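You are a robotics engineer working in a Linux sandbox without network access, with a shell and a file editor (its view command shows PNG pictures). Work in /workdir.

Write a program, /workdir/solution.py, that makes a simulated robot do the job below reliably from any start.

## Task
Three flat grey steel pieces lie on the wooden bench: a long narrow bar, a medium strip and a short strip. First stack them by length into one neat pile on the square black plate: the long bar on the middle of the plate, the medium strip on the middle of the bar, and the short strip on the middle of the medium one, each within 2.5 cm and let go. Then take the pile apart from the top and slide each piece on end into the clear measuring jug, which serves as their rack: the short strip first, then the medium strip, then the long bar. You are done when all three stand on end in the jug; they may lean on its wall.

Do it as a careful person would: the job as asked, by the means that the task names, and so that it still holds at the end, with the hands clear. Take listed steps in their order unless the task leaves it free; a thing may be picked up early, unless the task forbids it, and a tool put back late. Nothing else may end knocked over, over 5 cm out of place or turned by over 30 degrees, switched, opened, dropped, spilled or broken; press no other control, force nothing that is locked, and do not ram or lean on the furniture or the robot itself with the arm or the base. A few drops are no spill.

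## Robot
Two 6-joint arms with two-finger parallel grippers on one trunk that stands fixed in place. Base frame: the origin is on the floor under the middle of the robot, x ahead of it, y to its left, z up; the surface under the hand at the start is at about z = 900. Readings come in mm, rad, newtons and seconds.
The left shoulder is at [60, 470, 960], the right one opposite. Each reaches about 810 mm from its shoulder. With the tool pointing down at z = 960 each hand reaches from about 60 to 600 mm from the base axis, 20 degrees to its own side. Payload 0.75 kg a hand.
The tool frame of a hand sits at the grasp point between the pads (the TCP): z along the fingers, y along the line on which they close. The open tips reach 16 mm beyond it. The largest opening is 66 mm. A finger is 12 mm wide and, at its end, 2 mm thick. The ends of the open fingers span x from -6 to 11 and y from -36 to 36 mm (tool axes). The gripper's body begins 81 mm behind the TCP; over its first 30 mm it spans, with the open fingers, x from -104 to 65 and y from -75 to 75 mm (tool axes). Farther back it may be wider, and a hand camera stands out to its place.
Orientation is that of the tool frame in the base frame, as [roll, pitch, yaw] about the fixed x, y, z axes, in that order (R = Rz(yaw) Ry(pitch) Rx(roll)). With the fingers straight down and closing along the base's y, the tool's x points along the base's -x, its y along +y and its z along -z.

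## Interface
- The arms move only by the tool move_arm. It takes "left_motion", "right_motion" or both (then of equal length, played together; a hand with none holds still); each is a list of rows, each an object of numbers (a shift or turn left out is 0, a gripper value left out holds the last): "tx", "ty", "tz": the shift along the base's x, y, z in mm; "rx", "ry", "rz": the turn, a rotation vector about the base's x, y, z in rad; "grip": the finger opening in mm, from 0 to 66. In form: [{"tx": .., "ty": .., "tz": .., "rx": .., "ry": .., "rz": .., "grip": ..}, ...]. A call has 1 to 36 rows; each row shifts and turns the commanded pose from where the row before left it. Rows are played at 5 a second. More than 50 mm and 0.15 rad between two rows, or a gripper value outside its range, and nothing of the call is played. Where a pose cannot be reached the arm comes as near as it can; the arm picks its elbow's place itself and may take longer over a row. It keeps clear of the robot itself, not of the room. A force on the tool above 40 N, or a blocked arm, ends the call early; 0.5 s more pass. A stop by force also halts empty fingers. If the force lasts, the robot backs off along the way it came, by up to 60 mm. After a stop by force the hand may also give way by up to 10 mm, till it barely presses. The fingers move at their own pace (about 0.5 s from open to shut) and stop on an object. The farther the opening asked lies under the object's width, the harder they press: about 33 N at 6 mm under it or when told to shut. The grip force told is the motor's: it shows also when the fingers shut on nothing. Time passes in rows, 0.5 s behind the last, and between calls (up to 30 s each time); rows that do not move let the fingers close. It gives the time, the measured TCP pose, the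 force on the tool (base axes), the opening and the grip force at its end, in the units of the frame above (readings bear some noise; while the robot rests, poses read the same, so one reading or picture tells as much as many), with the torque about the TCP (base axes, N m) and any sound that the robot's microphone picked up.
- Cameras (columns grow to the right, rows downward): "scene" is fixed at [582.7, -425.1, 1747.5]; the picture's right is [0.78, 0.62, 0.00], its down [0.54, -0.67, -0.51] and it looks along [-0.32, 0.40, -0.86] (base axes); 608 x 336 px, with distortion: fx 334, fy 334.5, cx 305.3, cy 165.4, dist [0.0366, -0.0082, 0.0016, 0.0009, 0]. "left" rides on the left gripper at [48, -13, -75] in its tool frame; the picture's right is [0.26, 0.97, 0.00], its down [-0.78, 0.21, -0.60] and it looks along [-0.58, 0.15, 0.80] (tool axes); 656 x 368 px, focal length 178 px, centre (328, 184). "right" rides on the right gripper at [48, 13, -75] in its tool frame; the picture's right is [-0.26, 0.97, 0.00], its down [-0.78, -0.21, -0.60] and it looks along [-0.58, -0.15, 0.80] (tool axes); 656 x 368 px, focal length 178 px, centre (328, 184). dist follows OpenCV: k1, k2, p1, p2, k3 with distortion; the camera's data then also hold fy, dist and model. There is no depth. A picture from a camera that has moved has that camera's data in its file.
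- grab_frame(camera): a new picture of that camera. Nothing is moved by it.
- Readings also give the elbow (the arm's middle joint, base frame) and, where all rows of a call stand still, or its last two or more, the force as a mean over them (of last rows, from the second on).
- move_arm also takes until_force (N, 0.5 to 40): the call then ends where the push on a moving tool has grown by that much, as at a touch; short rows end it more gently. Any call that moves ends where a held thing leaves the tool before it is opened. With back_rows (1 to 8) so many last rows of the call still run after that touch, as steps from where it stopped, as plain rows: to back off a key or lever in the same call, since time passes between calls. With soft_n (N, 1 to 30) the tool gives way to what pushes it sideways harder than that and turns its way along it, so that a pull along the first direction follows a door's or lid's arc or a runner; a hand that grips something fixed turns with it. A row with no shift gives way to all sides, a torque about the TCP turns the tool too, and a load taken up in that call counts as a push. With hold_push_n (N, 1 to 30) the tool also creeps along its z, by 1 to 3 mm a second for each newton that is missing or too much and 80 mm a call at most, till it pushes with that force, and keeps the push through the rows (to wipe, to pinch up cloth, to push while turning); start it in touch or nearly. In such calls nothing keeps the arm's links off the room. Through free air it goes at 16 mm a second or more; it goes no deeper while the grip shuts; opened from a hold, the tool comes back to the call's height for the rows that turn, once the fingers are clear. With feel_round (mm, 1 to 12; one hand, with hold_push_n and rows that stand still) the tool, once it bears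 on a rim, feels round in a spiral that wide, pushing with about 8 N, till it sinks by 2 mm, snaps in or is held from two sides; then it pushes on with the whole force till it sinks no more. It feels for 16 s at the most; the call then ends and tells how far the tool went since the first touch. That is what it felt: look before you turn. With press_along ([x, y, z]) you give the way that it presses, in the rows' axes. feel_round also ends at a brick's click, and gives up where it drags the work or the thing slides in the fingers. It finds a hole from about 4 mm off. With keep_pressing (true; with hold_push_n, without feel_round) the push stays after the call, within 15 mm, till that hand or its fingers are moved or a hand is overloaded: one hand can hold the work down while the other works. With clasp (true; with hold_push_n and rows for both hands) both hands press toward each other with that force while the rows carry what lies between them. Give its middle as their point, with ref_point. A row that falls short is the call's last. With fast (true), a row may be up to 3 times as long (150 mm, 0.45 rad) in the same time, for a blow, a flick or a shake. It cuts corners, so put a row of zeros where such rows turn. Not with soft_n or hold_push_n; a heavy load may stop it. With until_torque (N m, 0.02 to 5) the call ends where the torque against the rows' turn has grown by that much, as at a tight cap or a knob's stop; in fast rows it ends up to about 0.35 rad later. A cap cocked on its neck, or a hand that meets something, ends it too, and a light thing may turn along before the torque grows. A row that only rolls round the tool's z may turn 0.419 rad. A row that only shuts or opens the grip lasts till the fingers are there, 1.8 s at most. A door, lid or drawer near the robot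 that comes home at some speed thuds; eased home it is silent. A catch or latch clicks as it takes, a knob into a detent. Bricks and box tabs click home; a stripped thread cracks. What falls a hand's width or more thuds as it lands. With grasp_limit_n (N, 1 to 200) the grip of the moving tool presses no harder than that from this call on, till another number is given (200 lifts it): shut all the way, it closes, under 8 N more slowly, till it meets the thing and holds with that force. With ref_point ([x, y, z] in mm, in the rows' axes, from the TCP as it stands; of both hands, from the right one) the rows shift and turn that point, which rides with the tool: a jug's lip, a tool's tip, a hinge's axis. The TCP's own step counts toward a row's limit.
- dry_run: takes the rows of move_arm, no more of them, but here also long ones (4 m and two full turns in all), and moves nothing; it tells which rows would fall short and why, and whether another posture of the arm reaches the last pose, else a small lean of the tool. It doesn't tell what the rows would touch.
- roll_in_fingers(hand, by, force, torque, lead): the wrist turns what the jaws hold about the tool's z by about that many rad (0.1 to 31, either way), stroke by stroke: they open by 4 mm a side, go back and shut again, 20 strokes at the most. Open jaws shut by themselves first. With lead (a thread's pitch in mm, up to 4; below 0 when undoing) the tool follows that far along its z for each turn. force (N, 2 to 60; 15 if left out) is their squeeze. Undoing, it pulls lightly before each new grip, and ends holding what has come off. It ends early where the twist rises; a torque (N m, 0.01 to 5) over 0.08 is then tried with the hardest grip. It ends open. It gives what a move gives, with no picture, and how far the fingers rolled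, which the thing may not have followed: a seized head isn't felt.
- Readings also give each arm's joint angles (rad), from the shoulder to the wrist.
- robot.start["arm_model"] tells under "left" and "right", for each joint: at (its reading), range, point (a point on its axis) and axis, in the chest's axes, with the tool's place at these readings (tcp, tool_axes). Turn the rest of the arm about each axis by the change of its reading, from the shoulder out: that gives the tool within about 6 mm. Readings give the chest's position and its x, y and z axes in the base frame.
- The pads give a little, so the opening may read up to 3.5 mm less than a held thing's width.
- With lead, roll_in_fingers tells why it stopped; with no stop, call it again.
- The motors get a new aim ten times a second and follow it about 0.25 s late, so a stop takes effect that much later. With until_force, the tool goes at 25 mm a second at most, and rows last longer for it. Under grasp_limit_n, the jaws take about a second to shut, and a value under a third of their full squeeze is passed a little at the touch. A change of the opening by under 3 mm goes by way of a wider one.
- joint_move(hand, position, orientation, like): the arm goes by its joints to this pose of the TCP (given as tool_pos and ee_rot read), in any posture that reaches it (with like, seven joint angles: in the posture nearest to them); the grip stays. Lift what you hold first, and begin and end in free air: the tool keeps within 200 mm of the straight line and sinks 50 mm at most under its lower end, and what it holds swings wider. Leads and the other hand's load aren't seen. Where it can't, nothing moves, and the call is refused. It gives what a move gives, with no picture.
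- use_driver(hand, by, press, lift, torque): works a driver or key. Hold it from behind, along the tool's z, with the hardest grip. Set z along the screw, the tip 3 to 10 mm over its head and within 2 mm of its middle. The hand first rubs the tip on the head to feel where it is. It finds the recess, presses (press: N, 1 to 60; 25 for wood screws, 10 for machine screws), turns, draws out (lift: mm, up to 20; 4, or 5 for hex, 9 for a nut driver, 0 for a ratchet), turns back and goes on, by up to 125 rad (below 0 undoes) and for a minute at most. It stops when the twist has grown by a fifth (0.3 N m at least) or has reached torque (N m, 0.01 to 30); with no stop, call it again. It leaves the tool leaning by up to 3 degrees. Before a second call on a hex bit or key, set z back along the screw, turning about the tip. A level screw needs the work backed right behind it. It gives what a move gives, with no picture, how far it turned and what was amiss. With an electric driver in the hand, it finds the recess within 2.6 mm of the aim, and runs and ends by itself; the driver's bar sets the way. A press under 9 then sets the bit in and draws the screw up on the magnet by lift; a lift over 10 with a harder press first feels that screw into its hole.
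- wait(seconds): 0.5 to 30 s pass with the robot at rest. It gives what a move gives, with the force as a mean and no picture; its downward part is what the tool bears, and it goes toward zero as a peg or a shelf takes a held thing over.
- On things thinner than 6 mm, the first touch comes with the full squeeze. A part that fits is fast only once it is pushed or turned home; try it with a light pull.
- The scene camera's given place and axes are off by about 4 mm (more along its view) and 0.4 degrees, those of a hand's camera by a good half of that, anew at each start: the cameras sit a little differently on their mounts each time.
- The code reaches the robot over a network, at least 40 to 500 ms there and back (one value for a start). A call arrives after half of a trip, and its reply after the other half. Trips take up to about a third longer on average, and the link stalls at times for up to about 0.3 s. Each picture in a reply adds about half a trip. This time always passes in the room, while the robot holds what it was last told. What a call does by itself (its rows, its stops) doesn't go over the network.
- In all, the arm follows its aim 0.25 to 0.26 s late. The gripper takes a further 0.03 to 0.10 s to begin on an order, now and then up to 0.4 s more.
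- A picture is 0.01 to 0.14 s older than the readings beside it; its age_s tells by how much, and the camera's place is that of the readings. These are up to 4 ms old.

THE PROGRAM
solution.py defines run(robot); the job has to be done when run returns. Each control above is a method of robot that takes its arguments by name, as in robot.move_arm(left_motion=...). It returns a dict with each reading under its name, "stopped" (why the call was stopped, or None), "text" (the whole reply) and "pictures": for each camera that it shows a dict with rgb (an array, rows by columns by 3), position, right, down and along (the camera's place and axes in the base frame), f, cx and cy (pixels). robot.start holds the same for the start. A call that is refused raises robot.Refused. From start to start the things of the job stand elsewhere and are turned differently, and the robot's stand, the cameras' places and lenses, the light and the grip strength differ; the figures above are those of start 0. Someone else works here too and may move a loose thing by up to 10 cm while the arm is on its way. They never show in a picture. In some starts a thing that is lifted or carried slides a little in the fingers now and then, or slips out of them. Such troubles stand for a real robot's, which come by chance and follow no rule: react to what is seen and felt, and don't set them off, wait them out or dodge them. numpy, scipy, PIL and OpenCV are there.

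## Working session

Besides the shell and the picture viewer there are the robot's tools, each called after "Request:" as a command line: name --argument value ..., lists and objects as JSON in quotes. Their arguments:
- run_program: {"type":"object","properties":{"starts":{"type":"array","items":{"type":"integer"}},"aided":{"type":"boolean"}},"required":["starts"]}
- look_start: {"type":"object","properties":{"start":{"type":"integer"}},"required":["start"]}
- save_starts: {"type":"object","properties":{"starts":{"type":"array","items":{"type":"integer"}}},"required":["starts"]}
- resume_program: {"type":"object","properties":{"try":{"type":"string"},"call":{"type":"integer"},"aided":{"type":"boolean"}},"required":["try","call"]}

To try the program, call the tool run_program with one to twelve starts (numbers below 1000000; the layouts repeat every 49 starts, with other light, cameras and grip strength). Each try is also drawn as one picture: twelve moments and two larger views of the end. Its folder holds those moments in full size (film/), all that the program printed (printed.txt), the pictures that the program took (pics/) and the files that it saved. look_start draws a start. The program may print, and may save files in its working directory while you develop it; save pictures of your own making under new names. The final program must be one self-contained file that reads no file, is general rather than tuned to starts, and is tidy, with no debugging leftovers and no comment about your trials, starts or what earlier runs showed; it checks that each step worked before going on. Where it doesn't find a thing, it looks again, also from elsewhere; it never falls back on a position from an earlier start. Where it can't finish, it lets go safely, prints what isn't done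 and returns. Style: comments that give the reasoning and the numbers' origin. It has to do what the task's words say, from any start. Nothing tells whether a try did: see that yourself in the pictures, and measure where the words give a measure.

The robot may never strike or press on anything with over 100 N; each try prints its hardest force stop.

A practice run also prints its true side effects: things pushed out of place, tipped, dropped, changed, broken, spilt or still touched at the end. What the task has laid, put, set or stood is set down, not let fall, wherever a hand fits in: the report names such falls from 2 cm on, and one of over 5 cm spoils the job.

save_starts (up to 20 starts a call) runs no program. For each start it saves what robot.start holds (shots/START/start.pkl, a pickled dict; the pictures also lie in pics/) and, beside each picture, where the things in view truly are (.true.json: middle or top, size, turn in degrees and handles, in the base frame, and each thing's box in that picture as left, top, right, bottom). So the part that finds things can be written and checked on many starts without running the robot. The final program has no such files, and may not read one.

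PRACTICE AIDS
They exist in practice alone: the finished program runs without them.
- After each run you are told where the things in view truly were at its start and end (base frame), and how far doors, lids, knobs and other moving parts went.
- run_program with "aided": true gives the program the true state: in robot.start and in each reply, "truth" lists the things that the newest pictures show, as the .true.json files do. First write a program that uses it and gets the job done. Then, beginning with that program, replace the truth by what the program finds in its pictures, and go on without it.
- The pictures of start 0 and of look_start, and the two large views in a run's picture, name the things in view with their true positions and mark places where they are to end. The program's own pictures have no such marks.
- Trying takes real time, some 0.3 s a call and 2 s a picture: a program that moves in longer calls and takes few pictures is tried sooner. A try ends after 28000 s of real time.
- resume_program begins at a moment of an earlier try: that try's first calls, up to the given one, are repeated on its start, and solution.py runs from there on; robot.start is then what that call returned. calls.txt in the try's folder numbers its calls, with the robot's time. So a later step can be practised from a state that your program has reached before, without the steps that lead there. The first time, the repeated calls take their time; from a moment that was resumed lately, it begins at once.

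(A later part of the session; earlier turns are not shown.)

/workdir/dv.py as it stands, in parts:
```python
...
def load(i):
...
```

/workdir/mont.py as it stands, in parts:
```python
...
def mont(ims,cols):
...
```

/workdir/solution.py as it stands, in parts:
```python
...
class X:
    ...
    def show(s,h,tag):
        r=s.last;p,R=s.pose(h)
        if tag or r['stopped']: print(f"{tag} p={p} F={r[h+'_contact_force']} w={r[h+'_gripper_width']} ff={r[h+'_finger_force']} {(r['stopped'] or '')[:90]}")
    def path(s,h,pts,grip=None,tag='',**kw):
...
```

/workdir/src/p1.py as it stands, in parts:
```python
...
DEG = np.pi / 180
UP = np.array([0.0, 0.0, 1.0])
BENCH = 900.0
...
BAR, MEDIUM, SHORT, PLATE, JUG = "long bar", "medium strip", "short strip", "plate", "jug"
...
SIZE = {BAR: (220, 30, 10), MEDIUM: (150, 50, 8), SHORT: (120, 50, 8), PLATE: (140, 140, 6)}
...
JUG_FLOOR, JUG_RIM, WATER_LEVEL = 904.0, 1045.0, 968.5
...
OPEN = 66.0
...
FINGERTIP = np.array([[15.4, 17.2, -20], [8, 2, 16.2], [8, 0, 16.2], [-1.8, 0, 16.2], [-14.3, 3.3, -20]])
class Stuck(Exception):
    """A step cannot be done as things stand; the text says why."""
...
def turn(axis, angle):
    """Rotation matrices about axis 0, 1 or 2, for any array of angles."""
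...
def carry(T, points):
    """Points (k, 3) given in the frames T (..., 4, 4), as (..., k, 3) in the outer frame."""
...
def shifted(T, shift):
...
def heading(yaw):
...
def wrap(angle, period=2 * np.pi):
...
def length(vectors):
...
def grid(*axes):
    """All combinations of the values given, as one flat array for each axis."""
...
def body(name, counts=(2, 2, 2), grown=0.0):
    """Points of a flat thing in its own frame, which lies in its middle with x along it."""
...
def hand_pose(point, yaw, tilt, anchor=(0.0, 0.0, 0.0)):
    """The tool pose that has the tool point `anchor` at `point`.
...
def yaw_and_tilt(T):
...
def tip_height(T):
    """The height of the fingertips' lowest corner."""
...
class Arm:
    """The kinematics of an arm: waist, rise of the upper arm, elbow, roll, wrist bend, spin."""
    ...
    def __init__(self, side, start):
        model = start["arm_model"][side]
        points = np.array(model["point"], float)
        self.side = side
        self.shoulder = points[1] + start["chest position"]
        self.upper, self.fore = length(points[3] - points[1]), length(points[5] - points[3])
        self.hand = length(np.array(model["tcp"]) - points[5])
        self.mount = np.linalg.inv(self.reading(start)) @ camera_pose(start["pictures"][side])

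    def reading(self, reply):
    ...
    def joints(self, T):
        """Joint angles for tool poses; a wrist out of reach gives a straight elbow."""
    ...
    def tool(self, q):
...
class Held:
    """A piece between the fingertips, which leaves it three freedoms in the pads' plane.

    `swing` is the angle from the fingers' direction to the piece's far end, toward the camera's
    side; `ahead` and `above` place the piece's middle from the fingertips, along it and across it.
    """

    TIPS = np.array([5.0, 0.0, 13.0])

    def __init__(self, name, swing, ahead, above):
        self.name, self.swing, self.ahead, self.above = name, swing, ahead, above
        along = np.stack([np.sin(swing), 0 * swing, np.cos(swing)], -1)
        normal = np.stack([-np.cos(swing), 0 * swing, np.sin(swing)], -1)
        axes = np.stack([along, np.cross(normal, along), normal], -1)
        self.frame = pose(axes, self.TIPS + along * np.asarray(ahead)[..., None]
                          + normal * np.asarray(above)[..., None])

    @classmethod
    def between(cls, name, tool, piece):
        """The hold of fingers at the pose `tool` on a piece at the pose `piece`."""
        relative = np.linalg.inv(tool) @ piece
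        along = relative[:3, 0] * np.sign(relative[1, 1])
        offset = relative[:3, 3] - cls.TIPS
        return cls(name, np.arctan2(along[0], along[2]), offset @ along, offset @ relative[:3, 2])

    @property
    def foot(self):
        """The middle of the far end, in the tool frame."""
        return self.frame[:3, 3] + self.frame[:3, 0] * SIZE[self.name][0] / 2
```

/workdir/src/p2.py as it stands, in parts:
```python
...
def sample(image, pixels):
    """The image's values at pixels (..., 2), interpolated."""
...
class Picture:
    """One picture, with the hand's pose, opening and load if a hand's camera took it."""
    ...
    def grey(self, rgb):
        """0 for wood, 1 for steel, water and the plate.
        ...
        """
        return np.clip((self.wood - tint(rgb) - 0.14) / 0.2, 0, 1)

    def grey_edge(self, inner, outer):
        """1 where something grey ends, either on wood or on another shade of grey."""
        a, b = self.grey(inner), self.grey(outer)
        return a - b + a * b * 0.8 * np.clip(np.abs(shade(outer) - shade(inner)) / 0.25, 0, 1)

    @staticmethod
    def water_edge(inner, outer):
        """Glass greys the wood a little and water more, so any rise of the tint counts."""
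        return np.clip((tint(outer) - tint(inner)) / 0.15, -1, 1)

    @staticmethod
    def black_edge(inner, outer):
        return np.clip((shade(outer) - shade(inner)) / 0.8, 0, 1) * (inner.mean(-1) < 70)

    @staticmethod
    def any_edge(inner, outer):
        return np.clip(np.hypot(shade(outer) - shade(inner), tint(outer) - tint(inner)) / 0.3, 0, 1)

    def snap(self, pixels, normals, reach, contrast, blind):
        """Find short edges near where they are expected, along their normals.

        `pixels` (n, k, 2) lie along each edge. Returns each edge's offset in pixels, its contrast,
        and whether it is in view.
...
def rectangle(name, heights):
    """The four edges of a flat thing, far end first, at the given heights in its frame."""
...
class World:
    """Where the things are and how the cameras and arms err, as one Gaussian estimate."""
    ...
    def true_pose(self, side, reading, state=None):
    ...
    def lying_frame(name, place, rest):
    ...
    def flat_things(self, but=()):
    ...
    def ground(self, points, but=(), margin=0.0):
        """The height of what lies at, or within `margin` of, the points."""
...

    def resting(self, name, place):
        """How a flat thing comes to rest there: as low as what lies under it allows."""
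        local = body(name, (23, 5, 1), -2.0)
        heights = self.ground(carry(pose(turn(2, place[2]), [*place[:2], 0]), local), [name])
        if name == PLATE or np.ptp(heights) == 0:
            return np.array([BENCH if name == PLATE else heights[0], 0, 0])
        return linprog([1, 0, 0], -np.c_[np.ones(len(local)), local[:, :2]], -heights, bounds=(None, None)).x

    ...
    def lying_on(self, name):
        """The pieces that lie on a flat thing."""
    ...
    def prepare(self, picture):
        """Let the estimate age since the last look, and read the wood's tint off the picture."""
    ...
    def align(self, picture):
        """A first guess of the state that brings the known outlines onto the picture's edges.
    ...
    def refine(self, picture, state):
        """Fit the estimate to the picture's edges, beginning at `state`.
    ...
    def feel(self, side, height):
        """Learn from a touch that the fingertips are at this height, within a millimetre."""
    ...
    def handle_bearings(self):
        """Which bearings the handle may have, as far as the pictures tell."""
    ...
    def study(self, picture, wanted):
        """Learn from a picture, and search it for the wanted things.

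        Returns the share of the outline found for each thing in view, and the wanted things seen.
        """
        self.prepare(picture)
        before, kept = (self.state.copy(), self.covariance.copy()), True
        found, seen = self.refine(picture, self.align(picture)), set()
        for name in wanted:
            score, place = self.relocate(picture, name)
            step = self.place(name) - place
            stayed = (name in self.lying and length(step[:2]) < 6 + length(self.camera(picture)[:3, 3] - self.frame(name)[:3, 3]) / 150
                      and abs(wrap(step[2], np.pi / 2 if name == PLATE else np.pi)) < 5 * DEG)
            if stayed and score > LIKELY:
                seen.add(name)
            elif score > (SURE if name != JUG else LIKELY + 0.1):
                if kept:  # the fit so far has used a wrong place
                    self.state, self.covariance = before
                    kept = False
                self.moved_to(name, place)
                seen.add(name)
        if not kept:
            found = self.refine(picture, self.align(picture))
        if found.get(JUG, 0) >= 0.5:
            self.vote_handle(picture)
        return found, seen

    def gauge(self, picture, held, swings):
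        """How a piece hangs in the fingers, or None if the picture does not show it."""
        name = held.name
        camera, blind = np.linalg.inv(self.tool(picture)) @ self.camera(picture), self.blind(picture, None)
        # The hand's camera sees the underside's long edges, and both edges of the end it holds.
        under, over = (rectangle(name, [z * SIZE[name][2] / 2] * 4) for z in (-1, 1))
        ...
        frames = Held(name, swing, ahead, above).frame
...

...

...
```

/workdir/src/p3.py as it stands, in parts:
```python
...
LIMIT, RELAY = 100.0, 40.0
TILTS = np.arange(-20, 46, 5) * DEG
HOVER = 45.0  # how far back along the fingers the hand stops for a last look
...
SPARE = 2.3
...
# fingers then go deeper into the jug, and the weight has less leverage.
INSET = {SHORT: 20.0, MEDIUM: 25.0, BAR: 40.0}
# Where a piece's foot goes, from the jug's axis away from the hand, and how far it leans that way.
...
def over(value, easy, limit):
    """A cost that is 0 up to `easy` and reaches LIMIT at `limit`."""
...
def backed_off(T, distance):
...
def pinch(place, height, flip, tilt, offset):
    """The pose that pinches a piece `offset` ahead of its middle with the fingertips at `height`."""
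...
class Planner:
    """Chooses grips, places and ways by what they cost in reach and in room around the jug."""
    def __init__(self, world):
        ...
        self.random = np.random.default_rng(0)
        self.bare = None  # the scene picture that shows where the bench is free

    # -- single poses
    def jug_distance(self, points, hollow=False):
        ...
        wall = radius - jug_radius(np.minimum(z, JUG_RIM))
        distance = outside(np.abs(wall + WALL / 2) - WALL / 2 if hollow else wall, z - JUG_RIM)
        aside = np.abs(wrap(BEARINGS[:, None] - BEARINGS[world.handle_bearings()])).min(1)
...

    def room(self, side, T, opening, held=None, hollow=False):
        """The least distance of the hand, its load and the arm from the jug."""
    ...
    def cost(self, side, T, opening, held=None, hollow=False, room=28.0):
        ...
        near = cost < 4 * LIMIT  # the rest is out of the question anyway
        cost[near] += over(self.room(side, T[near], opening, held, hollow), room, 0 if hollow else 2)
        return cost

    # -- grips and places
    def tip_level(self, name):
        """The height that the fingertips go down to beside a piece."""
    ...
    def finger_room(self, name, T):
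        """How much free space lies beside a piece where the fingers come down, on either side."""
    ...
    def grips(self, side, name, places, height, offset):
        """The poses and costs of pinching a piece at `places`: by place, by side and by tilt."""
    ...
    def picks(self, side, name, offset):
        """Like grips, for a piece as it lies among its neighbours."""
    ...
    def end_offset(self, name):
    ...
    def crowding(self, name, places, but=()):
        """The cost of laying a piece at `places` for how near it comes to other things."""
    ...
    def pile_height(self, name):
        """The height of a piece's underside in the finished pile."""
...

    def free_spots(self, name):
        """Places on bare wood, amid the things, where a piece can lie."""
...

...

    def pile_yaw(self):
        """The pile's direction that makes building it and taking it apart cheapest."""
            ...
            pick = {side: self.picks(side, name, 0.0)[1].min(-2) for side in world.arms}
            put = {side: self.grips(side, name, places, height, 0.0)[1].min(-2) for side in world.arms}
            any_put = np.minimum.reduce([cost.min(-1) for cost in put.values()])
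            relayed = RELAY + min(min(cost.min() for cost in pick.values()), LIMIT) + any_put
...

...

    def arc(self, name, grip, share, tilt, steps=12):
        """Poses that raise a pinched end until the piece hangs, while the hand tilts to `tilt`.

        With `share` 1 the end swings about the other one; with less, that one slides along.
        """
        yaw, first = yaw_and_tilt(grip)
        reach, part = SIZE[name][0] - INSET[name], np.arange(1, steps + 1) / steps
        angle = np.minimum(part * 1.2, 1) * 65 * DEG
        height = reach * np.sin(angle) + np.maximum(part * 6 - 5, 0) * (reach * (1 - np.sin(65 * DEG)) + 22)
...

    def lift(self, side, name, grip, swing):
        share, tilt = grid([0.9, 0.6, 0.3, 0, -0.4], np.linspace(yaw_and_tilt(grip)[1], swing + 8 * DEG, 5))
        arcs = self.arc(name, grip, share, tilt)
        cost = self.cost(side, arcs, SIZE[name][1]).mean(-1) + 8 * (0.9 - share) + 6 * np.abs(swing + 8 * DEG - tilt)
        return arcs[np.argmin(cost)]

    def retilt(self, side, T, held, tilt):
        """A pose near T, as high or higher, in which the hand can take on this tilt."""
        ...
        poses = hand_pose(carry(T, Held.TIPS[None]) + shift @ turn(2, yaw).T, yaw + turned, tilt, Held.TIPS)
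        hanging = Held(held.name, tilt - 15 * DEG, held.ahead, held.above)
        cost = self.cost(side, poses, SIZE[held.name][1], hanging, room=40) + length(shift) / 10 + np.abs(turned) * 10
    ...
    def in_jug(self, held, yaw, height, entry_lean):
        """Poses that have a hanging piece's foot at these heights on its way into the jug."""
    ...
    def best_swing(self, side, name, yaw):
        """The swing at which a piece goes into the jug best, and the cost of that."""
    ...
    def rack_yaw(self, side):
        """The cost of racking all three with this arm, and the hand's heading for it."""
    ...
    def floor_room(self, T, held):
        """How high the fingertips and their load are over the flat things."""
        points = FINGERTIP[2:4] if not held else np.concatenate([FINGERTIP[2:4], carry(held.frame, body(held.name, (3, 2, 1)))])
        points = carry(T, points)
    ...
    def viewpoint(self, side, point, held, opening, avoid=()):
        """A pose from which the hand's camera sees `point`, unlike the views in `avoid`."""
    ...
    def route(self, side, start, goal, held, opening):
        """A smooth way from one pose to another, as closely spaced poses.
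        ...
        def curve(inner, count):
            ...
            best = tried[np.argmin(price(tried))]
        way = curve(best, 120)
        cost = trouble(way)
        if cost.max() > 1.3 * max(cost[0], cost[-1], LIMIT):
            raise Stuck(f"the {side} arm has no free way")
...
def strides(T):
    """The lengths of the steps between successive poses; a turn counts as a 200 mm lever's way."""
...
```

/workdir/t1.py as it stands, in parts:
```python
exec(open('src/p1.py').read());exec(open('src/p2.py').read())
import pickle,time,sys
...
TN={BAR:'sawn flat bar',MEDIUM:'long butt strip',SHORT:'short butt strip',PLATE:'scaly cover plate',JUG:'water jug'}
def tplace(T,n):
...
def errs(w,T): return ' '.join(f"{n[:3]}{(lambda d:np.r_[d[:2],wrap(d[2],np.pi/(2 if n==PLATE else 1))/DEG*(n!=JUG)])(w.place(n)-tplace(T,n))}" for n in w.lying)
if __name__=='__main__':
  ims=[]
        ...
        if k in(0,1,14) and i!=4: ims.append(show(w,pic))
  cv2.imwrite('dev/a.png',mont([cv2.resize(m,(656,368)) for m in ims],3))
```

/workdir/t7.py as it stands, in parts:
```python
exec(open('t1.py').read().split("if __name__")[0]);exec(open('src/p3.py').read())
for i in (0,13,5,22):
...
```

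```bash
cd /workdir; export OMP_NUM_THREADS=1; mkdir -p bak; cp -r src bak/src_ctx2; python - <<'E'
import re
p=open('src/p3.py').read()
def rep(a,b):
    global p
    assert p.count(a)==1,(p.count(a),a)
    p=p.replace(a,b)
rep("INSET = {SHORT: 20.0, MEDIUM: 25.0, BAR: 40.0}","INSET = {SHORT: 20.0, MEDIUM: 28.0, BAR: 55.0}\nHANG = 15 * DEG  # how far short of the vertical the pads' friction leaves a piece that hangs")
rep("""        self.bare = None  # the scene picture that shows where the bench is free
""","""        self.bare = None  # where the bench is free, in squares of 10 mm
        self.jug_top = JUG_RIM  # or that of the bar, once it stands in it
""")
rep("else wall, z - JUG_RIM)","else wall, z - self.jug_top)")
rep("""        cost[near] += over(self.room(side, T[near], opening, held, hollow), room, 0 if hollow else 2)
        return cost
""","""        cost[near] += over(self.room(side, T[near], opening, held, hollow), room, -5 if hollow else 2)
        if held:  # the pads hold 0.09 N m or more, which is the bar's weight 18 mm off them
            cost += over(length((T[..., :3, :3] @ (held.frame[:3, 3] - Held.TIPS))[..., :2]), 14, 40)
        return cost
""")
a=p.index("    def free_spots");b=p.index("    def pile_yaw")
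p=p[:a]+'''    def map_bench(self, picture):
        """Note where the bench is free but for the job's flat things, by a scene picture."""
        points = np.stack(np.meshgrid(np.arange(80) * 10, np.arange(-60, 61) * 10, BENCH, indexing="ij"), -1)[:, :, 0]
        pixels = picture.pixels(self.world.camera(picture), points)
        wood = (picture.grey(sample(picture.rgb, pixels)) < 0.5) & (sample(picture.blind(None, [], 0), pixels) < 0.2)
        self.bare = wood | (self.world.ground(points, margin=14) > BENCH)

    def free_spots(self, name, near):
        """Places on bare wood, amid the things, where a piece can lie; the nearest first."""
        spots = np.stack(grid(np.arange(320, 621, 30), np.arange(-400, 441, 30), np.arange(0, 180, 30) * DEG), -1)
        spots = spots[self.crowding(name, spots) < 1]
        points = carry(pose(turn(2, spots[:, 2]), spots * [1, 1, 0]), body(name, (9, 3, 1), 12.0))
        x, y = np.round(points[..., 0] / 10).astype(int), np.round(points[..., 1] / 10).astype(int) + 60
        spots = spots[self.bare[x, y].mean(-1) > 0.93]
        if not len(spots):
            raise Stuck(f"there is no room to lay the {name} down")
        return spots[np.argsort(length(spots[:, :2] - near[:2]))[:500]]

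    def relay(self, name, onward):
        """The cheapest way to lay a piece on a free spot from which it can go on.

        `onward` gives the cost of going on from places. Returns the cost, the arm,
        the grip's offset and the spot.
        """
        place = self.world.place(name)
        spots = self.free_spots(name, place)
        extra = onward(spots) + length((spots - place)[:, :2]) / 40 + np.abs(wrap(spots[:, 2] - place[2], np.pi)) * 2
        choices = []
        for side in self.world.arms:
            for offset in (0.0, self.end_offset(name)):
                pick = self.picks(side, name, offset)[1].min(-2)
                if pick.min() < 2 * LIMIT:
                    put = self.grips(side, name, spots, BENCH, offset)[1].min(-2)
                    # By its end a piece has to be stood up and laid down again, at any tilt.
                    cost = extra + (put.min(-1) + pick.min() + RELAY if offset else (put + pick).min(-1))
                    choices.append((cost.min(), side, offset, spots[np.argmin(cost)]))
        return min(choices, key=lambda choice: choice[0], default=(np.inf,))

    def piling(self, side, name, place):
        """The cost of putting a piece on the pile, by the tilt of the hand."""
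        return self.grips(side, name, place, self.pile_height(name), 0.0)[1].min(-2)

'''+p[b:]
rep("""            put = {side: self.grips(side, name, places, height, 0.0)[1].min(-2) for side in world.arms}
""","""            put = {side: self.piling(side, name, places) for side in world.arms}
""")
rep("""    def arc(self, name, grip, share, tilt, steps=12):
        \"\"\"Poses that raise a pinched end until the piece hangs, while the hand tilts to `tilt`.

        With `share` 1 the end swings about the other one; with less, that one slides along.
        \"\"\"
        yaw, first = yaw_and_tilt(grip)
        reach, part = SIZE[name][0] - INSET[name], np.arange(1, steps + 1) / steps
""","""    @staticmethod
    def arc(grip, reach, share, tilt):
        \"\"\"Poses that raise a pinched end until the piece hangs, while the hand tilts to `tilt`.

        With `share` 1 the hand swings about the far end, `reach` away; with less, that end
        slides along. The last two of the twelve poses lift it off.
        \"\"\"
        yaw, first = yaw_and_tilt(grip)
        part = np.arange(1, 13) / 12
""")
rep("""    def lift(self, side, name, grip, swing):
        share, tilt = grid([0.9, 0.6, 0.3, 0, -0.4], np.linspace(yaw_and_tilt(grip)[1], swing + 8 * DEG, 5))
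        arcs = self.arc(name, grip, share, tilt)
        cost = self.cost(side, arcs, SIZE[name][1]).mean(-1) + 8 * (0.9 - share) + 6 * np.abs(swing + 8 * DEG - tilt)
""","""    def lift(self, side, name, grip, swing):
        \"\"\"The best arc from a grip, which comes as near to the swing wanted as there is room for.\"\"\"
        share, tilt = grid([0.9, 0.6, 0.3, 0, -0.4], np.linspace(yaw_and_tilt(grip)[1], swing + HANG, 5))
        arcs = self.arc(grip, SIZE[name][0] - INSET[name], share, tilt)
        cost = self.cost(side, arcs, SIZE[name][1]).mean(-1) + 8 * (0.9 - share) + 6 * np.abs(swing + HANG - tilt)
""")
rep("tilt - 15 * DEG, held.ahead","tilt - HANG, held.ahead")
rep("""        way = curve(best, 120)
        cost = trouble(way)
""","""        way = curve(best, 401)
        cost = trouble(way[::5])
""")
rep("""        points = FINGERTIP[2:4] if not held""","""        points = FINGERTIP[2:4] if not held""")
open('src/p3.py','w').write(p)

p=open('src/p2.py').read()
rep('''    def gauge(self, picture, held, swings):
        """How a piece hangs in the fingers, or None if the picture does not show it."""
        name = held.name
        camera, blind = np.linalg.inv(self.tool(picture)) @ self.camera(picture), self.blind(picture, None)
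''','''    def gauge(self, picture, held, swings):
        """How a piece hangs in the fingers, or None if the picture does not show it."""
        name, picture.held = held.name, None
        camera, blind = np.linalg.inv(self.tool(picture)) @ self.camera(picture), self.blind(picture, None)
''')
open('src/p2.py','w').write(p)
E
cat > src/p4.py <<'E'


# ------------------------------------------------------------------------------------ moving

FIRM = 200.0  # as a limit on the grip this means none
# Grips under which a piece swivels, yet which bear five times its weight.
LOOSE = {SHORT: 12.0, MEDIUM: 14.0, BAR: 15.0}


class Hand:
    """Moves one arm through true poses.

    Rows shift the arm's aim, which the soft joints miss by up to a centimetre. So each call starts
    from the pose that was read, and makes up for what the one before has missed.
    """

    def __init__(self, robot, planner, side):
        self.robot, self.planner, self.world, self.side = robot, planner, planner.world, side
        self.held, self.width = None, robot.start[side + "_gripper_width"]
        # Out of the other arm's way and out of the scene camera's view of the bench.
        self.home = hand_pose(np.array([300, 560 if side == "left" else -560, 1180]), 0.0, 20 * DEG)

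    @property
    def pose(self):
        return self.world.true_pose(self.side, self.world.readings[self.side])

    def call(self, rows, **options):
        try:
            reply = self.robot.move_arm(**{self.side + "_motion": rows}, **options)
        except self.robot.Refused as refusal:
            raise Stuck(f"a move was refused: {refusal}")
        stopped = reply["stopped"]
        if stopped:  # give the fingers time to shut, if they have lost their load
            reply = self.robot.wait(seconds=1)
        self.world.readings = {side: arm.reading(reply) for side, arm in self.world.arms.items()}
        self.width = reply[self.side + "_gripper_width"]
        if self.held and not self.holds(self.held.name):
            name, self.held = self.held.name, None
            raise Stuck(f"the {name} has slipped out of the fingers")
        if stopped:
            raise Stuck(f"the {self.side} arm was stopped: {stopped}")

    def holds(self, name):
        return -6 < self.width - SIZE[name][1] < 4  # the pads give by up to 3.5

    def grip(self, opening, force=FIRM):
        self.call([{"grip": float(min(opening, OPEN))}], grasp_limit_n=force)

    def play(self, poses):
        """Go through the poses, with a row to each unless that would be too long."""
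        readings = [self.world.readings[self.side],
                    *self.world.arms[self.side].tool(self.world.joints(self.side, np.asarray(poses)))]
        rows = []
        for a, b in zip(readings, readings[1:]):
            twist = np.r_[(b - a)[:3, 3], Rotation.from_matrix(b[:3, :3] @ a[:3, :3].T).as_rotvec()]
            parts = 1 + int(max(length(twist[:3]) / 45, length(twist[3:]) / 0.14))
            rows += [dict(zip(("tx", "ty", "tz", "rx", "ry", "rz"), (twist / parts).tolist()))] * parts
        for first in range(0, len(rows), 36):
            self.call(rows[first:first + 36])

    def follow(self, way, stride):
        """Go along closely spaced poses, at most `stride` a row, and slower at the ends."""
        distance = np.r_[0, np.cumsum(strides(way))]
        count = 1 + int(1.4 * distance[-1] / stride)
        part = np.arange(1, count + 1) / count
        marks = distance[-1] * (part - 0.4 * np.sin(2 * np.pi * part) / (2 * np.pi))
        poses = way[np.searchsorted(distance, marks - 1e-6)]
        # The first and last 40 mm are calls of their own, since the tight spots lie there.
        for chunk in np.split(poses, np.unique(np.searchsorted(marks, [40, distance[-1] - 40]))):
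            if len(chunk):
                self.play(chunk)

    def slide(self, shift, stride=12.0):
        """Go in a straight line."""
        way = shifted(self.pose, np.linspace(0, 1, 60)[:, None] * shift)
        self.follow(way, stride)
        self.settle(way[-1], 8.0)

    def settle(self, goal, tolerance=2.0):
        for _ in range(8):
            if strides(np.stack([self.pose, goal]))[0] < tolerance:
                break
            self.play([goal])

    def travel(self, goal):
        self.follow(self.planner.route(self.side, self.pose, goal, self.held, self.width), 24.0 if self.held else 36.0)
        self.settle(goal, 6.0)

    def back_off(self):
        self.slide(-HOVER * self.pose[:3, 2])

    def park(self):
        if length((self.pose - self.home)[:3, 3]) > 60:
            self.travel(self.home)

    def lower(self, way, probe, beyond, slow=6.0):
        """Lower the tool's point `probe` until something bears it, or to `beyond` under its goal.

        `way` gives the pose for each height over the goal. The force reading is mostly friction,
        so a touch is told by the hand staying behind its aim, which presses with 2 N a mm.
        Returns the height of the touch over the goal, or None.
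        """
        def height(T):
            return carry(T, probe[None])[0, 2] - carry(way(0.0), probe[None])[0, 2]

        first = now = height(self.pose)
        lost = 0.0
        while now > 0.6 - beyond:
            # The joints' friction has to be taken up first, so the hand may lag for the first 10 mm.
            under_way = first - now > 10
            step = min(2.5 if under_way and lost > 2 else np.clip(now - slow, 2.5, 12.0), now + beyond)
            self.play([way(now - step)])
            gone, now = now - height(self.pose), height(self.pose)
            lost = lost + step - gone if gone < 0.7 * step and (under_way or first - now <= 10) else 0.0
            # A touch that comes too early has to prove itself by more of a push.
            if gone < 0.35 * step and lost > (3.5 + np.clip(now - 3, 0, 6) if under_way else 25):
                self.call([{"tz": float(lost + 2)}])
                return now
        return None

    def descend(self, goal, beyond):
        """Like lower, along the fingers to the pose `goal`, and straight down past it."""
        def way(height):
            return backed_off(goal, height / -goal[2, 2]) if height > 0 else shifted(goal, UP * height)

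        return self.lower(way, Held.TIPS, beyond)

    def picture(self):
        data = self.robot.grab_frame(camera=self.side)["pictures"][self.side]
        return Picture(self.side, data, self.width, self.held)

    def look(self, wanted=()):
        """Learn from a picture, and return which of the wanted things it shows."""
        picture = self.picture()
        if self.held and self.held.hangs:
            self.gauge(picture)
        return self.world.study(picture, wanted)

    def gauge(self, picture):
        """See how the load hangs. Where the picture does not tell, it is taken to hang as before."""
        swings = self.held.swing + np.arange(-30, 21, 2) * DEG
        picture.held = self.held = self.world.gauge(picture, self.held, swings) or self.held


# ----------------------------------------------------------------------------------- the job

ATTEMPTS = 8  # how often a step may go wrong before the job is given up
UNDER = {BAR: PLATE, MEDIUM: BAR, SHORT: MEDIUM}
ENTRY = JUG_RIM + 30 - JUG_FLOOR  # the height over the jug's floor at which a piece waits


class Job:
    """The steps of the job. Each acts on what was last seen, and raises Stuck if that proves wrong."""

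    def __init__(self, robot):
        self.robot = robot
        self.world = World({side: Arm(side, robot.start) for side in ("left", "right")})
        self.world.readings = {side: arm.reading(robot.start) for side, arm in self.world.arms.items()}
        self.planner = Planner(self.world)
        self.hands = {side: Hand(robot, self.planner, side) for side in self.world.arms}
        self.pile_was_built, self.racked = False, []
        self.racking = None  # the arm that fills the jug, and its heading

    def use(self, side):
        """The hand on that side, with the other one out of its way."""
        for hand in self.hands.values():
            if hand.side != side:
                hand.park()
        return self.hands.get(side)

    # -- looking

    def overview(self, wanted):
        picture = Picture("scene", self.robot.grab_frame(camera="scene")["pictures"]["scene"])
        seen = self.world.study(picture, wanted)
        if self.planner.bare is None:
            self.planner.map_bench(picture)
        return seen

    def inspect(self, side, point, wanted, views):
        """Look at a point with a hand's camera, from elsewhere than the `views` had so far."""
        hand = self.hands[side]
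        view = self.planner.viewpoint(side, np.array([*point[:2], BENCH + 20]), hand.held, hand.width, views)
        if view is None:
            return set()
        views.append(view)
        self.use(side).travel(view)
        return hand.look(wanted)

    def take_stock(self):
        """Find all things that are not in the jug: by the scene camera, else by those of the hands."""
        world, views = self.world, []
        self.use(None)
        wanted = [name for name in (PLATE, *PIECES, JUG) if name not in self.racked]
        seen = self.overview(wanted)

        def missing():  # what lies under a piece that was seen needs no proof of its own
            return [name for name in wanted if name not in seen and not (
                name in world.flat_things() and seen.intersection(world.lying_on(name)))]

        for name in missing():
            for side in self.hands:
                if name in missing() and name in world.lying:
                    seen |= self.inspect(side, world.place(name), [name], views)
        for name in missing():
            world.lying.pop(name, None)
        if missing():
            self.use(None)
            seen |= self.overview(missing())
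        for side, sign in (("left", 1), ("right", -1)):
            for x, y in ((400, 100), (550, 100), (400, 330), (550, 330), (270, 200)):
                if missing():
                    seen |= self.inspect(side, (x, sign * y), missing(), views)
        if missing():
            raise Stuck("not found: " + ", ".join(missing()))

    def survey(self):
        """Find the things, and let each hand see them, which shows how its arm errs."""
        self.take_stock()
        world = self.world
        for side in ("right", "left"):
            views, shoulder = [], world.arms[side].shoulder
            for name in sorted(world.flat_things(), key=lambda n: length((world.place(n) - shoulder)[:2])):
                if len(views) < 2:
                    self.inspect(side, world.place(name), [], views)
        self.study_jug()
        return True

    def study_jug(self):
        """Look at the jug from several sides, until it is clear where its handle points."""
        world, views = self.world, []
        side = min(self.hands, key=lambda s: length((world.place(JUG) - world.arms[s].shoulder)[:2]))
        for _ in range(4):
            if world.handle_bearings().sum() <= 8:
                break
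            self.inspect(side, world.place(JUG), [JUG], views)

    # -- picking up and setting down

    def approach(self, hand, plan, wanted):
        """Hover over the best of the poses from `plan` until a look no longer shifts it.

        Returns that pose, and which of the wanted things were seen.
        """
        goal, seen = None, set()
        for _ in range(5):
            poses, cost = plan()
            poses, cost = poses.reshape(-1, 4, 4), cost.ravel()
            change = 0 * cost if goal is None else strides(np.stack(np.broadcast_arrays(poses, goal), 1))[:, 0]
            best = np.argmin(cost + np.minimum(change / 3, 15))
            if cost[best] > 1.5 * LIMIT:
                break
            if goal is not None and change[best] < 12:
                hand.settle(backed_off(poses[best], HOVER), 3.0)
                return poses[best], seen
            goal = poses[best]
            hand.travel(backed_off(goal, HOVER))
            seen = hand.look(wanted)
        raise Stuck(f"the {hand.side} hand cannot get to its place")

    def pick(self, side, name, offset, onward=0.0):
        """Pinch a piece `offset` ahead of its middle. `onward` is the cost of each tilt later on."""
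        hand, world, planner = self.use(side), self.world, self.planner

        def plan():
            poses, cost = planner.picks(side, name, offset)
            return poses, cost + np.minimum(onward - np.min(onward), LIMIT)

        grip, seen = self.approach(hand, plan, [name])
        if name not in seen or world.lying_on(name):
            raise Stuck(f"the {name} does not lie as it did")
        on_bench = planner.tip_level(name) == BENCH
        if not on_bench:
            # On a pile the fingers must stop within the piece's 8 mm, so they feel its top first.
            top = world.height_at(name, carry(grip, Held.TIPS[None])[0])
            hand.grip(6)
            touch = hand.descend(shifted(grip, UP * (top - tip_height(grip))), 7.0)
            if touch is None or touch > 7:
                raise Stuck(f"the {name} does not lie at the height thought")
            world.feel(side, top)
            hand.slide(-35 * grip[:3, 2])
            grip = shifted(grip, UP * (top - SIZE[name][2] + SPARE - tip_height(grip)))
        # Each finger comes down in the middle of the free space on its side.
        left, right = np.clip((planner.finger_room(name, grip) - 4) / 2, 1.5, 8.0)
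        grip = shifted(grip, grip[:3, 1] * (left - right) / 2)
        hand.grip(SIZE[name][1] + left + right)
        touch = hand.descend(grip, 8.0 if on_bench else 0.0)
        if touch is not None and touch > 4.5:
            raise Stuck(f"a finger has come down on something beside the {name}")
        if touch is not None and on_bench:
            world.feel(side, BENCH)
        hand.grip(0, LOOSE[name] if offset else FIRM)
        if not hand.holds(name):
            raise Stuck(f"the fingers have missed the {name}")
        hand.held = Held.between(name, hand.pose, world.frame(name))
        del world.lying[name]

    def let_go(self, hand):
        """Open the fingers on a piece that lies flat, draw back, and see where it lies."""
        name, frame = hand.held.name, hand.pose @ hand.held.frame
        self.world.put(name, [frame[0, 3], frame[1, 3], np.arctan2(frame[1, 0], frame[0, 0])], 4.0)
        hand.held = None
        hand.grip(SIZE[name][1] + 16)
        hand.back_off()
        hand.grip(OPEN)
        if name not in hand.look([name]):
            raise Stuck(f"the {name} does not lie where it was put")

    def put(self, hand, aim, watched=()):
        """Set a level piece down on the place that `aim` gives; the `watched` things bear on that."""
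        world, held = self.world, hand.held

        def plan():
            frames = [world.lying_frame(held.name, place, world.resting(held.name, place))
                      for place in (aim(), aim() + UP * np.pi)]
            poses = np.array(frames) @ np.linalg.inv(held.frame)
            return poses, np.maximum(*[self.planner.cost(hand.side, backed_off(poses, back), hand.width + 16, held)
                                       for back in (0.0, HOVER)])

        goal, _ = self.approach(hand, plan, watched)
        # If the pile is gone from under it, the piece goes on down to the bench.
        touch = hand.descend(goal, tip_height(goal) - BENCH + 10)
        if touch is None or touch > 20:
            raise Stuck(f"the {held.name} does not come to rest where it should")
        self.let_go(hand)

    def stand_up(self, hand, swing):
        """Raise the pinched end until the piece hangs at about this swing, then clamp it."""
        name, planner = hand.held.name, self.planner
        for poses in np.split(planner.lift(hand.side, name, hand.pose, swing), 4):
            hand.play(poses)
        hand.settle(poses[-1], 6.0)
        force = LOOSE[name]
        for _ in range(4):
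            tilt = yaw_and_tilt(hand.pose)[1]
            hand.held = Held(name, tilt - HANG, hand.held.ahead, hand.held.above)
            hand.gauge(hand.picture())
            hang = tilt - hand.held.swing
            if hang > 2 * HANG:
                force *= 0.8
                hand.grip(0, force)
            elif hand.held.swing < swing - 7 * DEG:
                hand.held = Held(name, swing + hang - HANG, hand.held.ahead, hand.held.above)
                hand.glide(planner.retilt(hand.side, hand.pose, hand.held, swing + hang))
            else:
                break
        hand.grip(0)

    def lay_down(self, hand, spots):
        """Lay what a hand holds on the best of the spots; a hanging piece foot first."""
        planner, held = self.planner, hand.held
        spots = np.concatenate([spots, spots + UP * np.pi])
        far = length(spots[:, :2] - hand.pose[:2, 3]) / 20
        if not held.hangs:
            tilt = held.swing + np.pi / 2
            cost = planner.cost(hand.side, pinch(spots, BENCH + HOVER / 2, 0.0, tilt, -held.ahead), OPEN, held)
            return self.put(hand, lambda: spots[np.argmin(cost + far)])
        half, tilt = SIZE[held.name][0] / 2, held.swing + HANG
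        feet = spots * [1, 1, 0] + heading(spots[:, 2]) * half + UP * (BENCH + 2)
        upright = hand_pose(feet, spots[:, 2], tilt, held.foot)
        flat = pinch(spots[:, None], BENCH, 0.0, TILTS, -held.ahead)
        flat_cost = planner.cost(hand.side, flat, OPEN) + np.abs(TILTS - 15 * DEG) * 10
        best = np.argmin(planner.cost(hand.side, shifted(upright, 20 * UP), hand.width, held) + flat_cost.min(-1) + far)
        hand.travel(shifted(upright[best], HOVER * UP))
        hand.lower(lambda height: shifted(upright[best], height * UP), held.foot, 25.0, 15.0)
        hand.grip(0, LOOSE[held.name])
        grip = flat[best, np.argmin(flat_cost[best])]
        for poses in np.array_split(planner.arc(grip, half + held.ahead, 1.0, tilt)[9:0:-1], 4):
            hand.play(poses)
        hand.descend(grip, 10.0)
        hand.held = Held(held.name, yaw_and_tilt(hand.pose)[1] - np.pi / 2, held.ahead, held.above)
        self.let_go(hand)

    def relay(self, name, onward, direct=np.inf):
        """Move a piece to a free spot if it goes on from there for less than `direct`."""
        if direct < RELAY:
            return False
        cost, *how = self.planner.relay(name, onward)
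        if cost + RELAY >= direct:
            return False
        side, offset, spot = how
        hand = self.hands[side]
        if offset:
            self.pick(side, name, offset)
            self.stand_up(hand, 10 * DEG)
        else:
            self.pick(side, name, 0.0, self.planner.grips(side, name, spot, BENCH, 0.0)[1].min(-2))
            hand.back_off()
        self.lay_down(hand, spot[None])
        return True

    def uncover(self, names):
        """Move the topmost of these pieces out of the way, if there is any."""
        for name in reversed(self.world.flat_things()):
            if name in names:
                if not self.relay(name, lambda spots: 0.0):
                    raise Stuck(f"the {name} is in the way and out of reach")
                return True
        return False

    # -- the pile

    def piled(self, name):
        """Whether a piece lies well within the 25 mm allowed, and squarely enough to bear the next."""
        world = self.world
        off = world.place(name) - world.place(UNDER[name])
        along, across = np.abs(off[:2] @ turn(2, world.place(name)[2])[:2, :2])
        return (abs(world.lying[name][0] - self.planner.pile_height(name)) < 1 and np.hypot(along, across) < 17
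                and (name == BAR or across < 9 and abs(wrap(off[2], np.pi)) < 10 * DEG))

    def build_pile(self):
        """Do one handling toward the pile. Returns whether it is finished."""
        world, planner = self.world, self.planner
        name = next((name for name in PIECES if not self.piled(name)), None)
        if name is None:
            self.pile_was_built = True
            return True
        under, later = UNDER[name], PIECES[PIECES.index(name) + 1:]
        if self.uncover([other for other in later if other in world.lying_on(name) + world.lying_on(PLATE)]):
            return False
        yaw = planner.pile_yaw() if name == BAR else None

        def aim():
            return np.r_[world.place(under)[:2], yaw] if name == BAR else world.place(under)

        put = {side: planner.piling(side, name, aim()) for side in self.hands}
        direct, side = min(((planner.picks(s, name, 0.0)[1] + put[s]).min(), s) for s in self.hands)
        if not self.relay(name, lambda spots: np.minimum.reduce([
                (planner.grips(s, name, spots, BENCH, 0.0)[1] + put[s]).min((-2, -1)) for s in self.hands]), direct):
            self.pick(side, name, 0.0, put[side])
            self.hands[side].back_off()
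            self.put(self.hands[side], aim, [PLATE, *PIECES[:PIECES.index(name)]])
        return False

    # -- the jug

    def choose_racking(self):
        """The arm and the heading for all three pieces, so that they come to lean like books."""
        choices = []
        for side in self.hands:
            cost, yaw = self.planner.rack_yaw(side)
            cost += sum(min(self.planner.picks(side, name, self.planner.end_offset(name))[1].min(), 1.5 * RELAY)
                        for name in PIECES if name not in self.racked)
            choices.append((cost, side, yaw))
        return min(choices)[1:]

    def rack_next(self):
        """Do one handling toward the jug. Returns whether all three stand in it."""
        planner = self.planner
        name = next((name for name in reversed(PIECES) if name not in self.racked), None)
        if name is None:
            return True
        if self.uncover(self.world.lying_on(name)):
            return False
        if not self.racked or planner.best_swing(self.racking[0], name, self.racking[1])[0] > LIMIT:
            self.racking = self.choose_racking()
        (side, yaw), offset = self.racking, planner.end_offset(name)
        if not self.relay(name, lambda spots: planner.grips(side, name, spots, BENCH, offset)[1].min((-2, -1)),
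                          planner.picks(side, name, offset)[1].min()):
            self.pick(side, name, offset)
            self.stand_up(self.hands[side], planner.best_swing(side, name, yaw)[1])
            self.slide_in(self.hands[side], yaw)
        return False

    def slide_in(self, hand, yaw):
        """Stand the hanging piece on the jug's floor and let go of it."""
        world, planner, name, views = self.world, self.planner, hand.held.name, []
        for _ in range(4):
            # The piece hides what is straight under it, so the hand looks at the jug from aside.
            seen = self.inspect(hand.side, world.place(JUG), [JUG], views)
            cost, lean = planner.slide_in(hand.side, hand.held, yaw)
            if cost > 2 * LIMIT:
                raise Stuck("the jug stands out of reach")

            def way(height):
                return planner.in_jug(hand.held, yaw, JUG_FLOOR + height, lean)

            hand.travel(way(ENTRY))
            place = world.place(JUG)
            seen |= self.overview([JUG])
            if not seen or length((world.place(JUG) - place)[:2]) > 8:
                continue
            hand.gauge(hand.picture())
            hand.settle(way(ENTRY), 3.0)
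            touch = hand.lower(way, hand.held.foot, 12.0, 12.0)
            if touch is not None and touch < 18:
                hand.held = None
                self.racked.append(name)
                return self.leave_jug(hand, name)
            hand.follow(way(np.linspace(carry(hand.pose, hand.held.foot[None])[0, 2] - JUG_FLOOR, ENTRY + 10, 60)), 15.0)
        raise Stuck(f"the {name} does not go into the jug")

    def leave_jug(self, hand, name):
        # Within the rim the fingers have room to open by 4 mm a side.
        hand.grip(SIZE[name][1] + (20 if name == BAR else 8))
        self.robot.wait(seconds=1)
        hand.slide(UP * (max(INSET[name], JUG_RIM - tip_height(hand.pose)) + 35))
        hand.grip(OPEN)
        if name == BAR:
            self.planner.jug_top = JUG_FLOOR + SIZE[BAR][0]
        hand.look([JUG])

    # -- when something goes wrong

    def free_hands(self):
        """Get the hands clear of what they are at, and lay down what they hold."""
        for hand in self.hands.values():
            if not hand.held and self.planner.floor_room(hand.pose, None) < 20:
                hand.grip(OPEN)
            if self.planner.floor_room(hand.pose, hand.held) < 20:
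                hand.back_off()
            if hand.held:
                self.lay_down(hand, self.planner.free_spots(hand.held.name, hand.pose[:3, 3]))
            hand.grip(OPEN)

    def persist(self, step):
        """Repeat a step until it reports that it is finished, taking stock after each mishap."""
        mishaps, trouble = 0, None
        for _ in range(4 * ATTEMPTS):
            try:
                if trouble:
                    self.free_hands()
                    self.take_stock()
                    self.study_jug()
                    trouble = None
                if step():
                    return
            except Stuck as stuck:
                mishaps, trouble = mishaps + 1, stuck
                print(f"Trying again: {stuck}.")
                if mishaps == ATTEMPTS:
                    break
        raise trouble or Stuck("the pieces keep having to be moved")

    def do(self):
        for hand in self.hands.values():  # the hands start only just above the jug's rim
            hand.slide(90 * UP, 30.0)
        for step in (self.survey, self.build_pile, self.rack_next):
            self.persist(step)
        self.use(None)


def run(robot):
    job = Job(robot)
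    try:
        job.do()
        print("Done: the pile was built, and all three pieces stand in the jug.")
    except Stuck as stuck:
        print(f"Given up: {stuck}.")
E
python - <<'E'
def edit(f,pairs):
    p=open(f).read()
    for a,b in pairs:
        assert p.count(a)==1,(f,p.count(a),a)
        p=p.replace(a,b)
    open(f,'w').write(p)
edit('src/p1.py',[('''    @property
    def foot(self):''','''    @property
    def hangs(self):
        return self.ahead > 20 and self.swing > -40 * DEG

    @property
    def foot(self):''')])
edit('src/p2.py',[('''    def resting(self''','''    def height_at(self, name, point):
        """The height of a flat thing's top over a point."""
        frame = self.frame(name)
        return frame[2, 3] + SIZE[name][2] / 2 - (point - frame[:3, 3])[:2] @ frame[:2, 2] / frame[2, 2]

    def resting(self'''),
('''        """Learn from a picture, and search it for the wanted things.

        Returns the share of the outline found for each thing in view, and the wanted things seen.
        """''','''        """Learn from a picture, search it for the wanted things, and return those that it shows."""'''),
("        return found, seen\n","        return seen\n")])
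edit('src/p4.py',[('''    def settle(self, goal''','''    def glide(self, goal):
        """Go slowly and directly to a pose nearby."""
        start, part = self.pose, np.linspace(0, 1, 60)[:, None]
        twist = Rotation.from_matrix(goal[:3, :3] @ start[:3, :3].T).as_rotvec()
        self.follow(pose(Rotation.from_rotvec(part * twist).as_matrix() @ start[:3, :3],
                         start[:3, 3] + part * (goal - start)[:3, 3]), 15.0)

    def settle(self, goal''')])
E
cat > ed.py <<'E'
def edit(f,pairs):
    p=open(f).read()
    for a,b in pairs:
        assert p.count(a)==1,(f,p.count(a),a)
        p=p.replace(a,b)
    open(f,'w').write(p)
E
cat > src/devhook.py <<'E'


# ---- practice logging (not part of the final file)
import pickle as _pk, time as _tm, traceback as _tb, copy as _cp
np.set_printoptions(precision=1, suppress=True, linewidth=220)
_TN={BAR:'sawn flat bar',MEDIUM:'long butt strip',SHORT:'short butt strip',PLATE:'scaly cover plate',JUG:'water jug'}
_L=dict(calls=[],looks=[],lines=[],T={},clock=0.,job=None)
def _log(*a): _L['lines'].append(f"[{len(_L['calls']):3d} {_L['clock']:5.0f}] "+' '.join(str(x) for x in a))
def _tplace(n):
    t=_L['T'][_TN[n]];c=np.array(t['centre'],float);a=np.radians(t['yaw'])
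    if n==JUG:c=c-14.5*heading(a)
    return np.array([c[0],c[1],a])
def _errs(w):
    return ' '.join(f"{n[:3]}{(lambda d:np.r_[d[:2],wrap(d[2],np.pi/(2 if n==PLATE else 1))/DEG*(n!=JUG)])(w.place(n)-_tplace(n))}" for n in w.lying if _TN[n] in _L['T'])
class _Robot:
    def __init__(s,r): s._r=r;s.start=r.start;s.Refused=r.Refused;s._note(r.start)
    def _note(s,rep):
        for t in rep.get('truth') or []: _L['T'][t['name']]=t
        _L['clock']=rep.get('clock',_L['clock'])
    def __getattr__(s,k):
        def f(**kw):
            rep=getattr(s._r,k)(**kw);s._note(rep)
            _L['calls'].append((k,kw,{a:b for a,b in rep.items() if a not in('pictures',)}))
            if rep.get('stopped'): _log('STOPPED',rep['stopped'])
            return rep
        return f
def _snap(w):
    c=_cp.copy(w);return _pk.loads(_pk.dumps({k:v for k,v in c.__dict__.items() if k!='arms'}))
def _hd(h): return None if h is None else (h.name,float(h.swing),float(h.ahead),float(h.above))
_pi=Picture.__init__
def _pinit(s,source,data,opening=OPEN,held=None): _pi(s,source,data,opening,held);s.data=dict(data)
Picture.__init__=_pinit
_st,_rl,_ga,_rf=World.study,World.relocate,World.gauge,World.refine
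def _study(w,pic,wanted):
    e=dict(kind='study',source=pic.source,data=pic.data,opening=pic.opening,held=_hd(pic.held),wanted=list(wanted),before=_snap(w),T=dict(_L['T']),call=len(_L['calls']));_L['looks'].append(e)
    _L['sc']=[];_L['found']={};t0=_tm.process_time();c0=w.camera(pic);seen=_st(w,pic,wanted);e['after']=_snap(w)
    _log(f"  look#{len(_L['looks'])-1}",pic.source,'cam',(w.camera(pic)-c0)[:3,3],'found',{(n or 'f')[:3]:round(float(v),1) for n,v in _L['found'].items()},' '.join(_L['sc']),'seen',[n[:3] for n in seen],_errs(w),'H%d'%w.handle_bearings().sum(),'%.1fs'%(_tm.process_time()-t0))
    return seen
def _relocate(w,pic,n):
    r=_rl(w,pic,n);d=w.place(n)-r[1];_L['sc'].append(f"{n[:3]}={r[0]:.2f}"+(f"/{length(d[:2]):.0f}" if n in w.lying else ''));return r
def _refine(w,pic,st):
    f=_rf(w,pic,st);_L['found']=f;return f
def _gauge(w,pic,held,sw):
    _L['looks'].append(dict(kind='gauge',source=pic.source,data=pic.data,opening=pic.opening,held=_hd(held),before=_snap(w),T=dict(_L['T']),call=len(_L['calls'])))
    h=_ga(w,pic,held,sw);T=w.tool(pic);t=_L['T'].get(_TN[held.name]);g=h or held
    _log(f"  gauge#{len(_L['looks'])-1} {'ok' if h else 'FAILED'} tilt {yaw_and_tilt(T)[1]/DEG:.0f} swing {held.swing/DEG:.0f}->{g.swing/DEG:.1f} ahead {held.ahead:.0f}->{g.ahead:.1f} above {g.above:.1f}",*(('true hang',round(90-t['tilt'],1),'err',(T@g.frame)[:3,3]-t['centre']) if t else ()))
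    return h
World.study,World.relocate,World.gauge,World.refine=_study,_relocate,_gauge,_refine
def _short(x):
    if isinstance(x,Hand): return x.side
    if isinstance(x,np.ndarray) and x.shape==(4,4): return f"{np.round(x[:3,3])} yt{np.round(np.array(yaw_and_tilt(x))/DEG)}"
    if callable(x) or isinstance(x,np.ndarray) and x.size>4: return ''
    if isinstance(x,float): return f'{x:.2f}'
    return str(x)
def _wrap(cls,name,after=None):
    f=getattr(cls,name)
    def g(s,*a,**k):
        if after is None: _log(name,getattr(s,'side',''),*map(_short,a))
        r=f(s,*a,**k)
        if after: _log(after(s,a,r))
        return r
    setattr(cls,name,g)
for _n in('pick','put','stand_up','lay_down','slide_in','leave_jug','take_stock','let_go','free_hands'): _wrap(Job,_n)
def _true(s):
    t=s.held and _L['T'].get(_TN[s.held.name]);return f" held err {(s.pose@s.held.frame)[:3,3]-t['centre']} tilt {t['tilt']} z {t['foot_top_z']}" if t else ''
_wrap(Hand,'travel',lambda s,a,r:f"  travel {s.side} {_short(a[0])} off {(s.pose-a[0])[:3,3]} room {s.planner.room(s.side,s.pose,s.width,s.held):.0f}"+_true(s))
_wrap(Hand,'lower',lambda s,a,r:f"  lower -> {r if r is None else round(r,1)} off {(s.pose-a[0](0.))[:3,3]}"+_true(s))
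_wrap(Hand,'grip',lambda s,a,r:f"  grip {a} -> {s.width}"+_true(s))
_wrap(Planner,'relay',lambda s,a,r:f"  relay? {a[0]} {[_short(x) for x in r]}")
_wrap(Job,'choose_racking',lambda s,a,r:f"racking {r[0]} {r[1]/DEG:.0f}")
_run=run
def run(robot):
    import builtins
    global print
    def print(*a): builtins.print(f"[{_L['clock']:.0f}]",*a);_log('PRINT',*a)
    t0=_tm.process_time()
    try: _run(_Robot(robot))
    except Exception: print(_tb.format_exc())
    finally:
        builtins.print('calls',len(_L['calls']),'looks',len(_L['looks']),'cpu %.0f'%(_tm.process_time()-t0))
        open('log.txt','w').write('\n'.join(_L['lines'])+'\n')
        _pk.dump(dict(start={k:v for k,v in robot.start.items()},calls=_L['calls'],looks=_L['looks']),open('log.pkl','wb'))
E
cat > mk.sh <<'E'
#!/bin/sh
cd /workdir; cat src/p1.py src/p2.py src/p3.py src/p4.py > final.py
if [ "$1" = final ]; then cp final.py solution.py; else cat final.py src/devhook.py > solution.py; fi
python -c "import solution" && wc -l solution.py
E
chmod +x mk.sh; cp solution.py bak/old_solution.py; ./mk.sh
```

```text
1868 solution.py
```

```bash
cd /workdir; export OMP_NUM_THREADS=1; cat > t8.py <<'E'
exec(open('t1.py').read().split("if __name__")[0])
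s,_=load(13);L=pickle.load(open('runs/009_start13/log.pkl','rb'));w=World({h:Arm(h,s) for h in('left','right')});ims=[]
for n in (PLATE,JUG,BAR,MEDIUM): w.put(n,tplace(L[0]['T'],n))
for k,l in enumerate(L):
    if l['cam']!='left':continue
    w.readings={h:a.reading(l['state']) for h,a in w.arms.items()};wd=l['state']['left_gripper_width']
    pic=Picture('left',l['pic'],wd)
    if wd>60: w.prepare(pic);w.refine(pic,w.align(pic));continue
    if wd>53 or k<2:continue
    T=w.tool(pic);tilt=yaw_and_tilt(T)[1];t0=time.time()
    h=w.gauge(pic,Held(SHORT,tilt-15*DEG if k<4 else 38*DEG,44.,0.),(tilt-15*DEG if k<4 else 38*DEG)+np.arange(-30,21,2)*DEG);t=l['T'][TN[SHORT]]
    print(k,round(tilt/DEG),h and (round(h.swing/DEG,1),round(h.ahead,1),round(h.above,1),'hang',round((tilt-h.swing)/DEG,1),90-t['tilt'],(T@h.frame)[:3,3]-t['centre']),'%.1fs'%(time.time()-t0))
    im=pic.rgb[:,:,::-1].astype(np.uint8).copy()
    if h:
        cam=w.camera(pic)
        for a,b,_ in rectangle(SHORT,[-4]*4)+rectangle(SHORT,[4]*4)[2:3]:
            cv2.polylines(im,[np.round(pic.pixels(cam,carry(T@h.frame,np.linspace(a,b,9)))*16).astype(np.int32)],False,(0,255,0),1,cv2.LINE_AA,4)
    ims.append(im)
cv2.imwrite('dev/a.png',mont(ims,3))
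E
python t8.py
```

```text
2 23 (np.float64(10.0), np.float64(49.1), np.float64(-3.5), 'hang', np.float64(13.1), 13, array([-0.9,  0.9,  2.5])) 0.1s
3 55 (np.float64(42.6), np.float64(43.4), np.float64(-4.2), 'hang', np.float64(12.6), 13, array([-3. ,  1.6, 12.2])) 0.1s
4 36 (np.float64(42.7), np.float64(52.4), np.float64(-4.4), 'hang', np.float64(-6.6), -6, array([-2. ,  1.8,  3.3])) 0.1s
5 37 (np.float64(42.5), np.float64(52.3), np.float64(-4.4), 'hang', np.float64(-5.9), -6, array([-1.1,  2. ,  3. ])) 0.1s
6 37 (np.float64(42.6), np.float64(52.4), np.float64(-4.4), 'hang', np.float64(-5.8), -6, array([-1.2,  1.8,  3. ])) 0.1s
```

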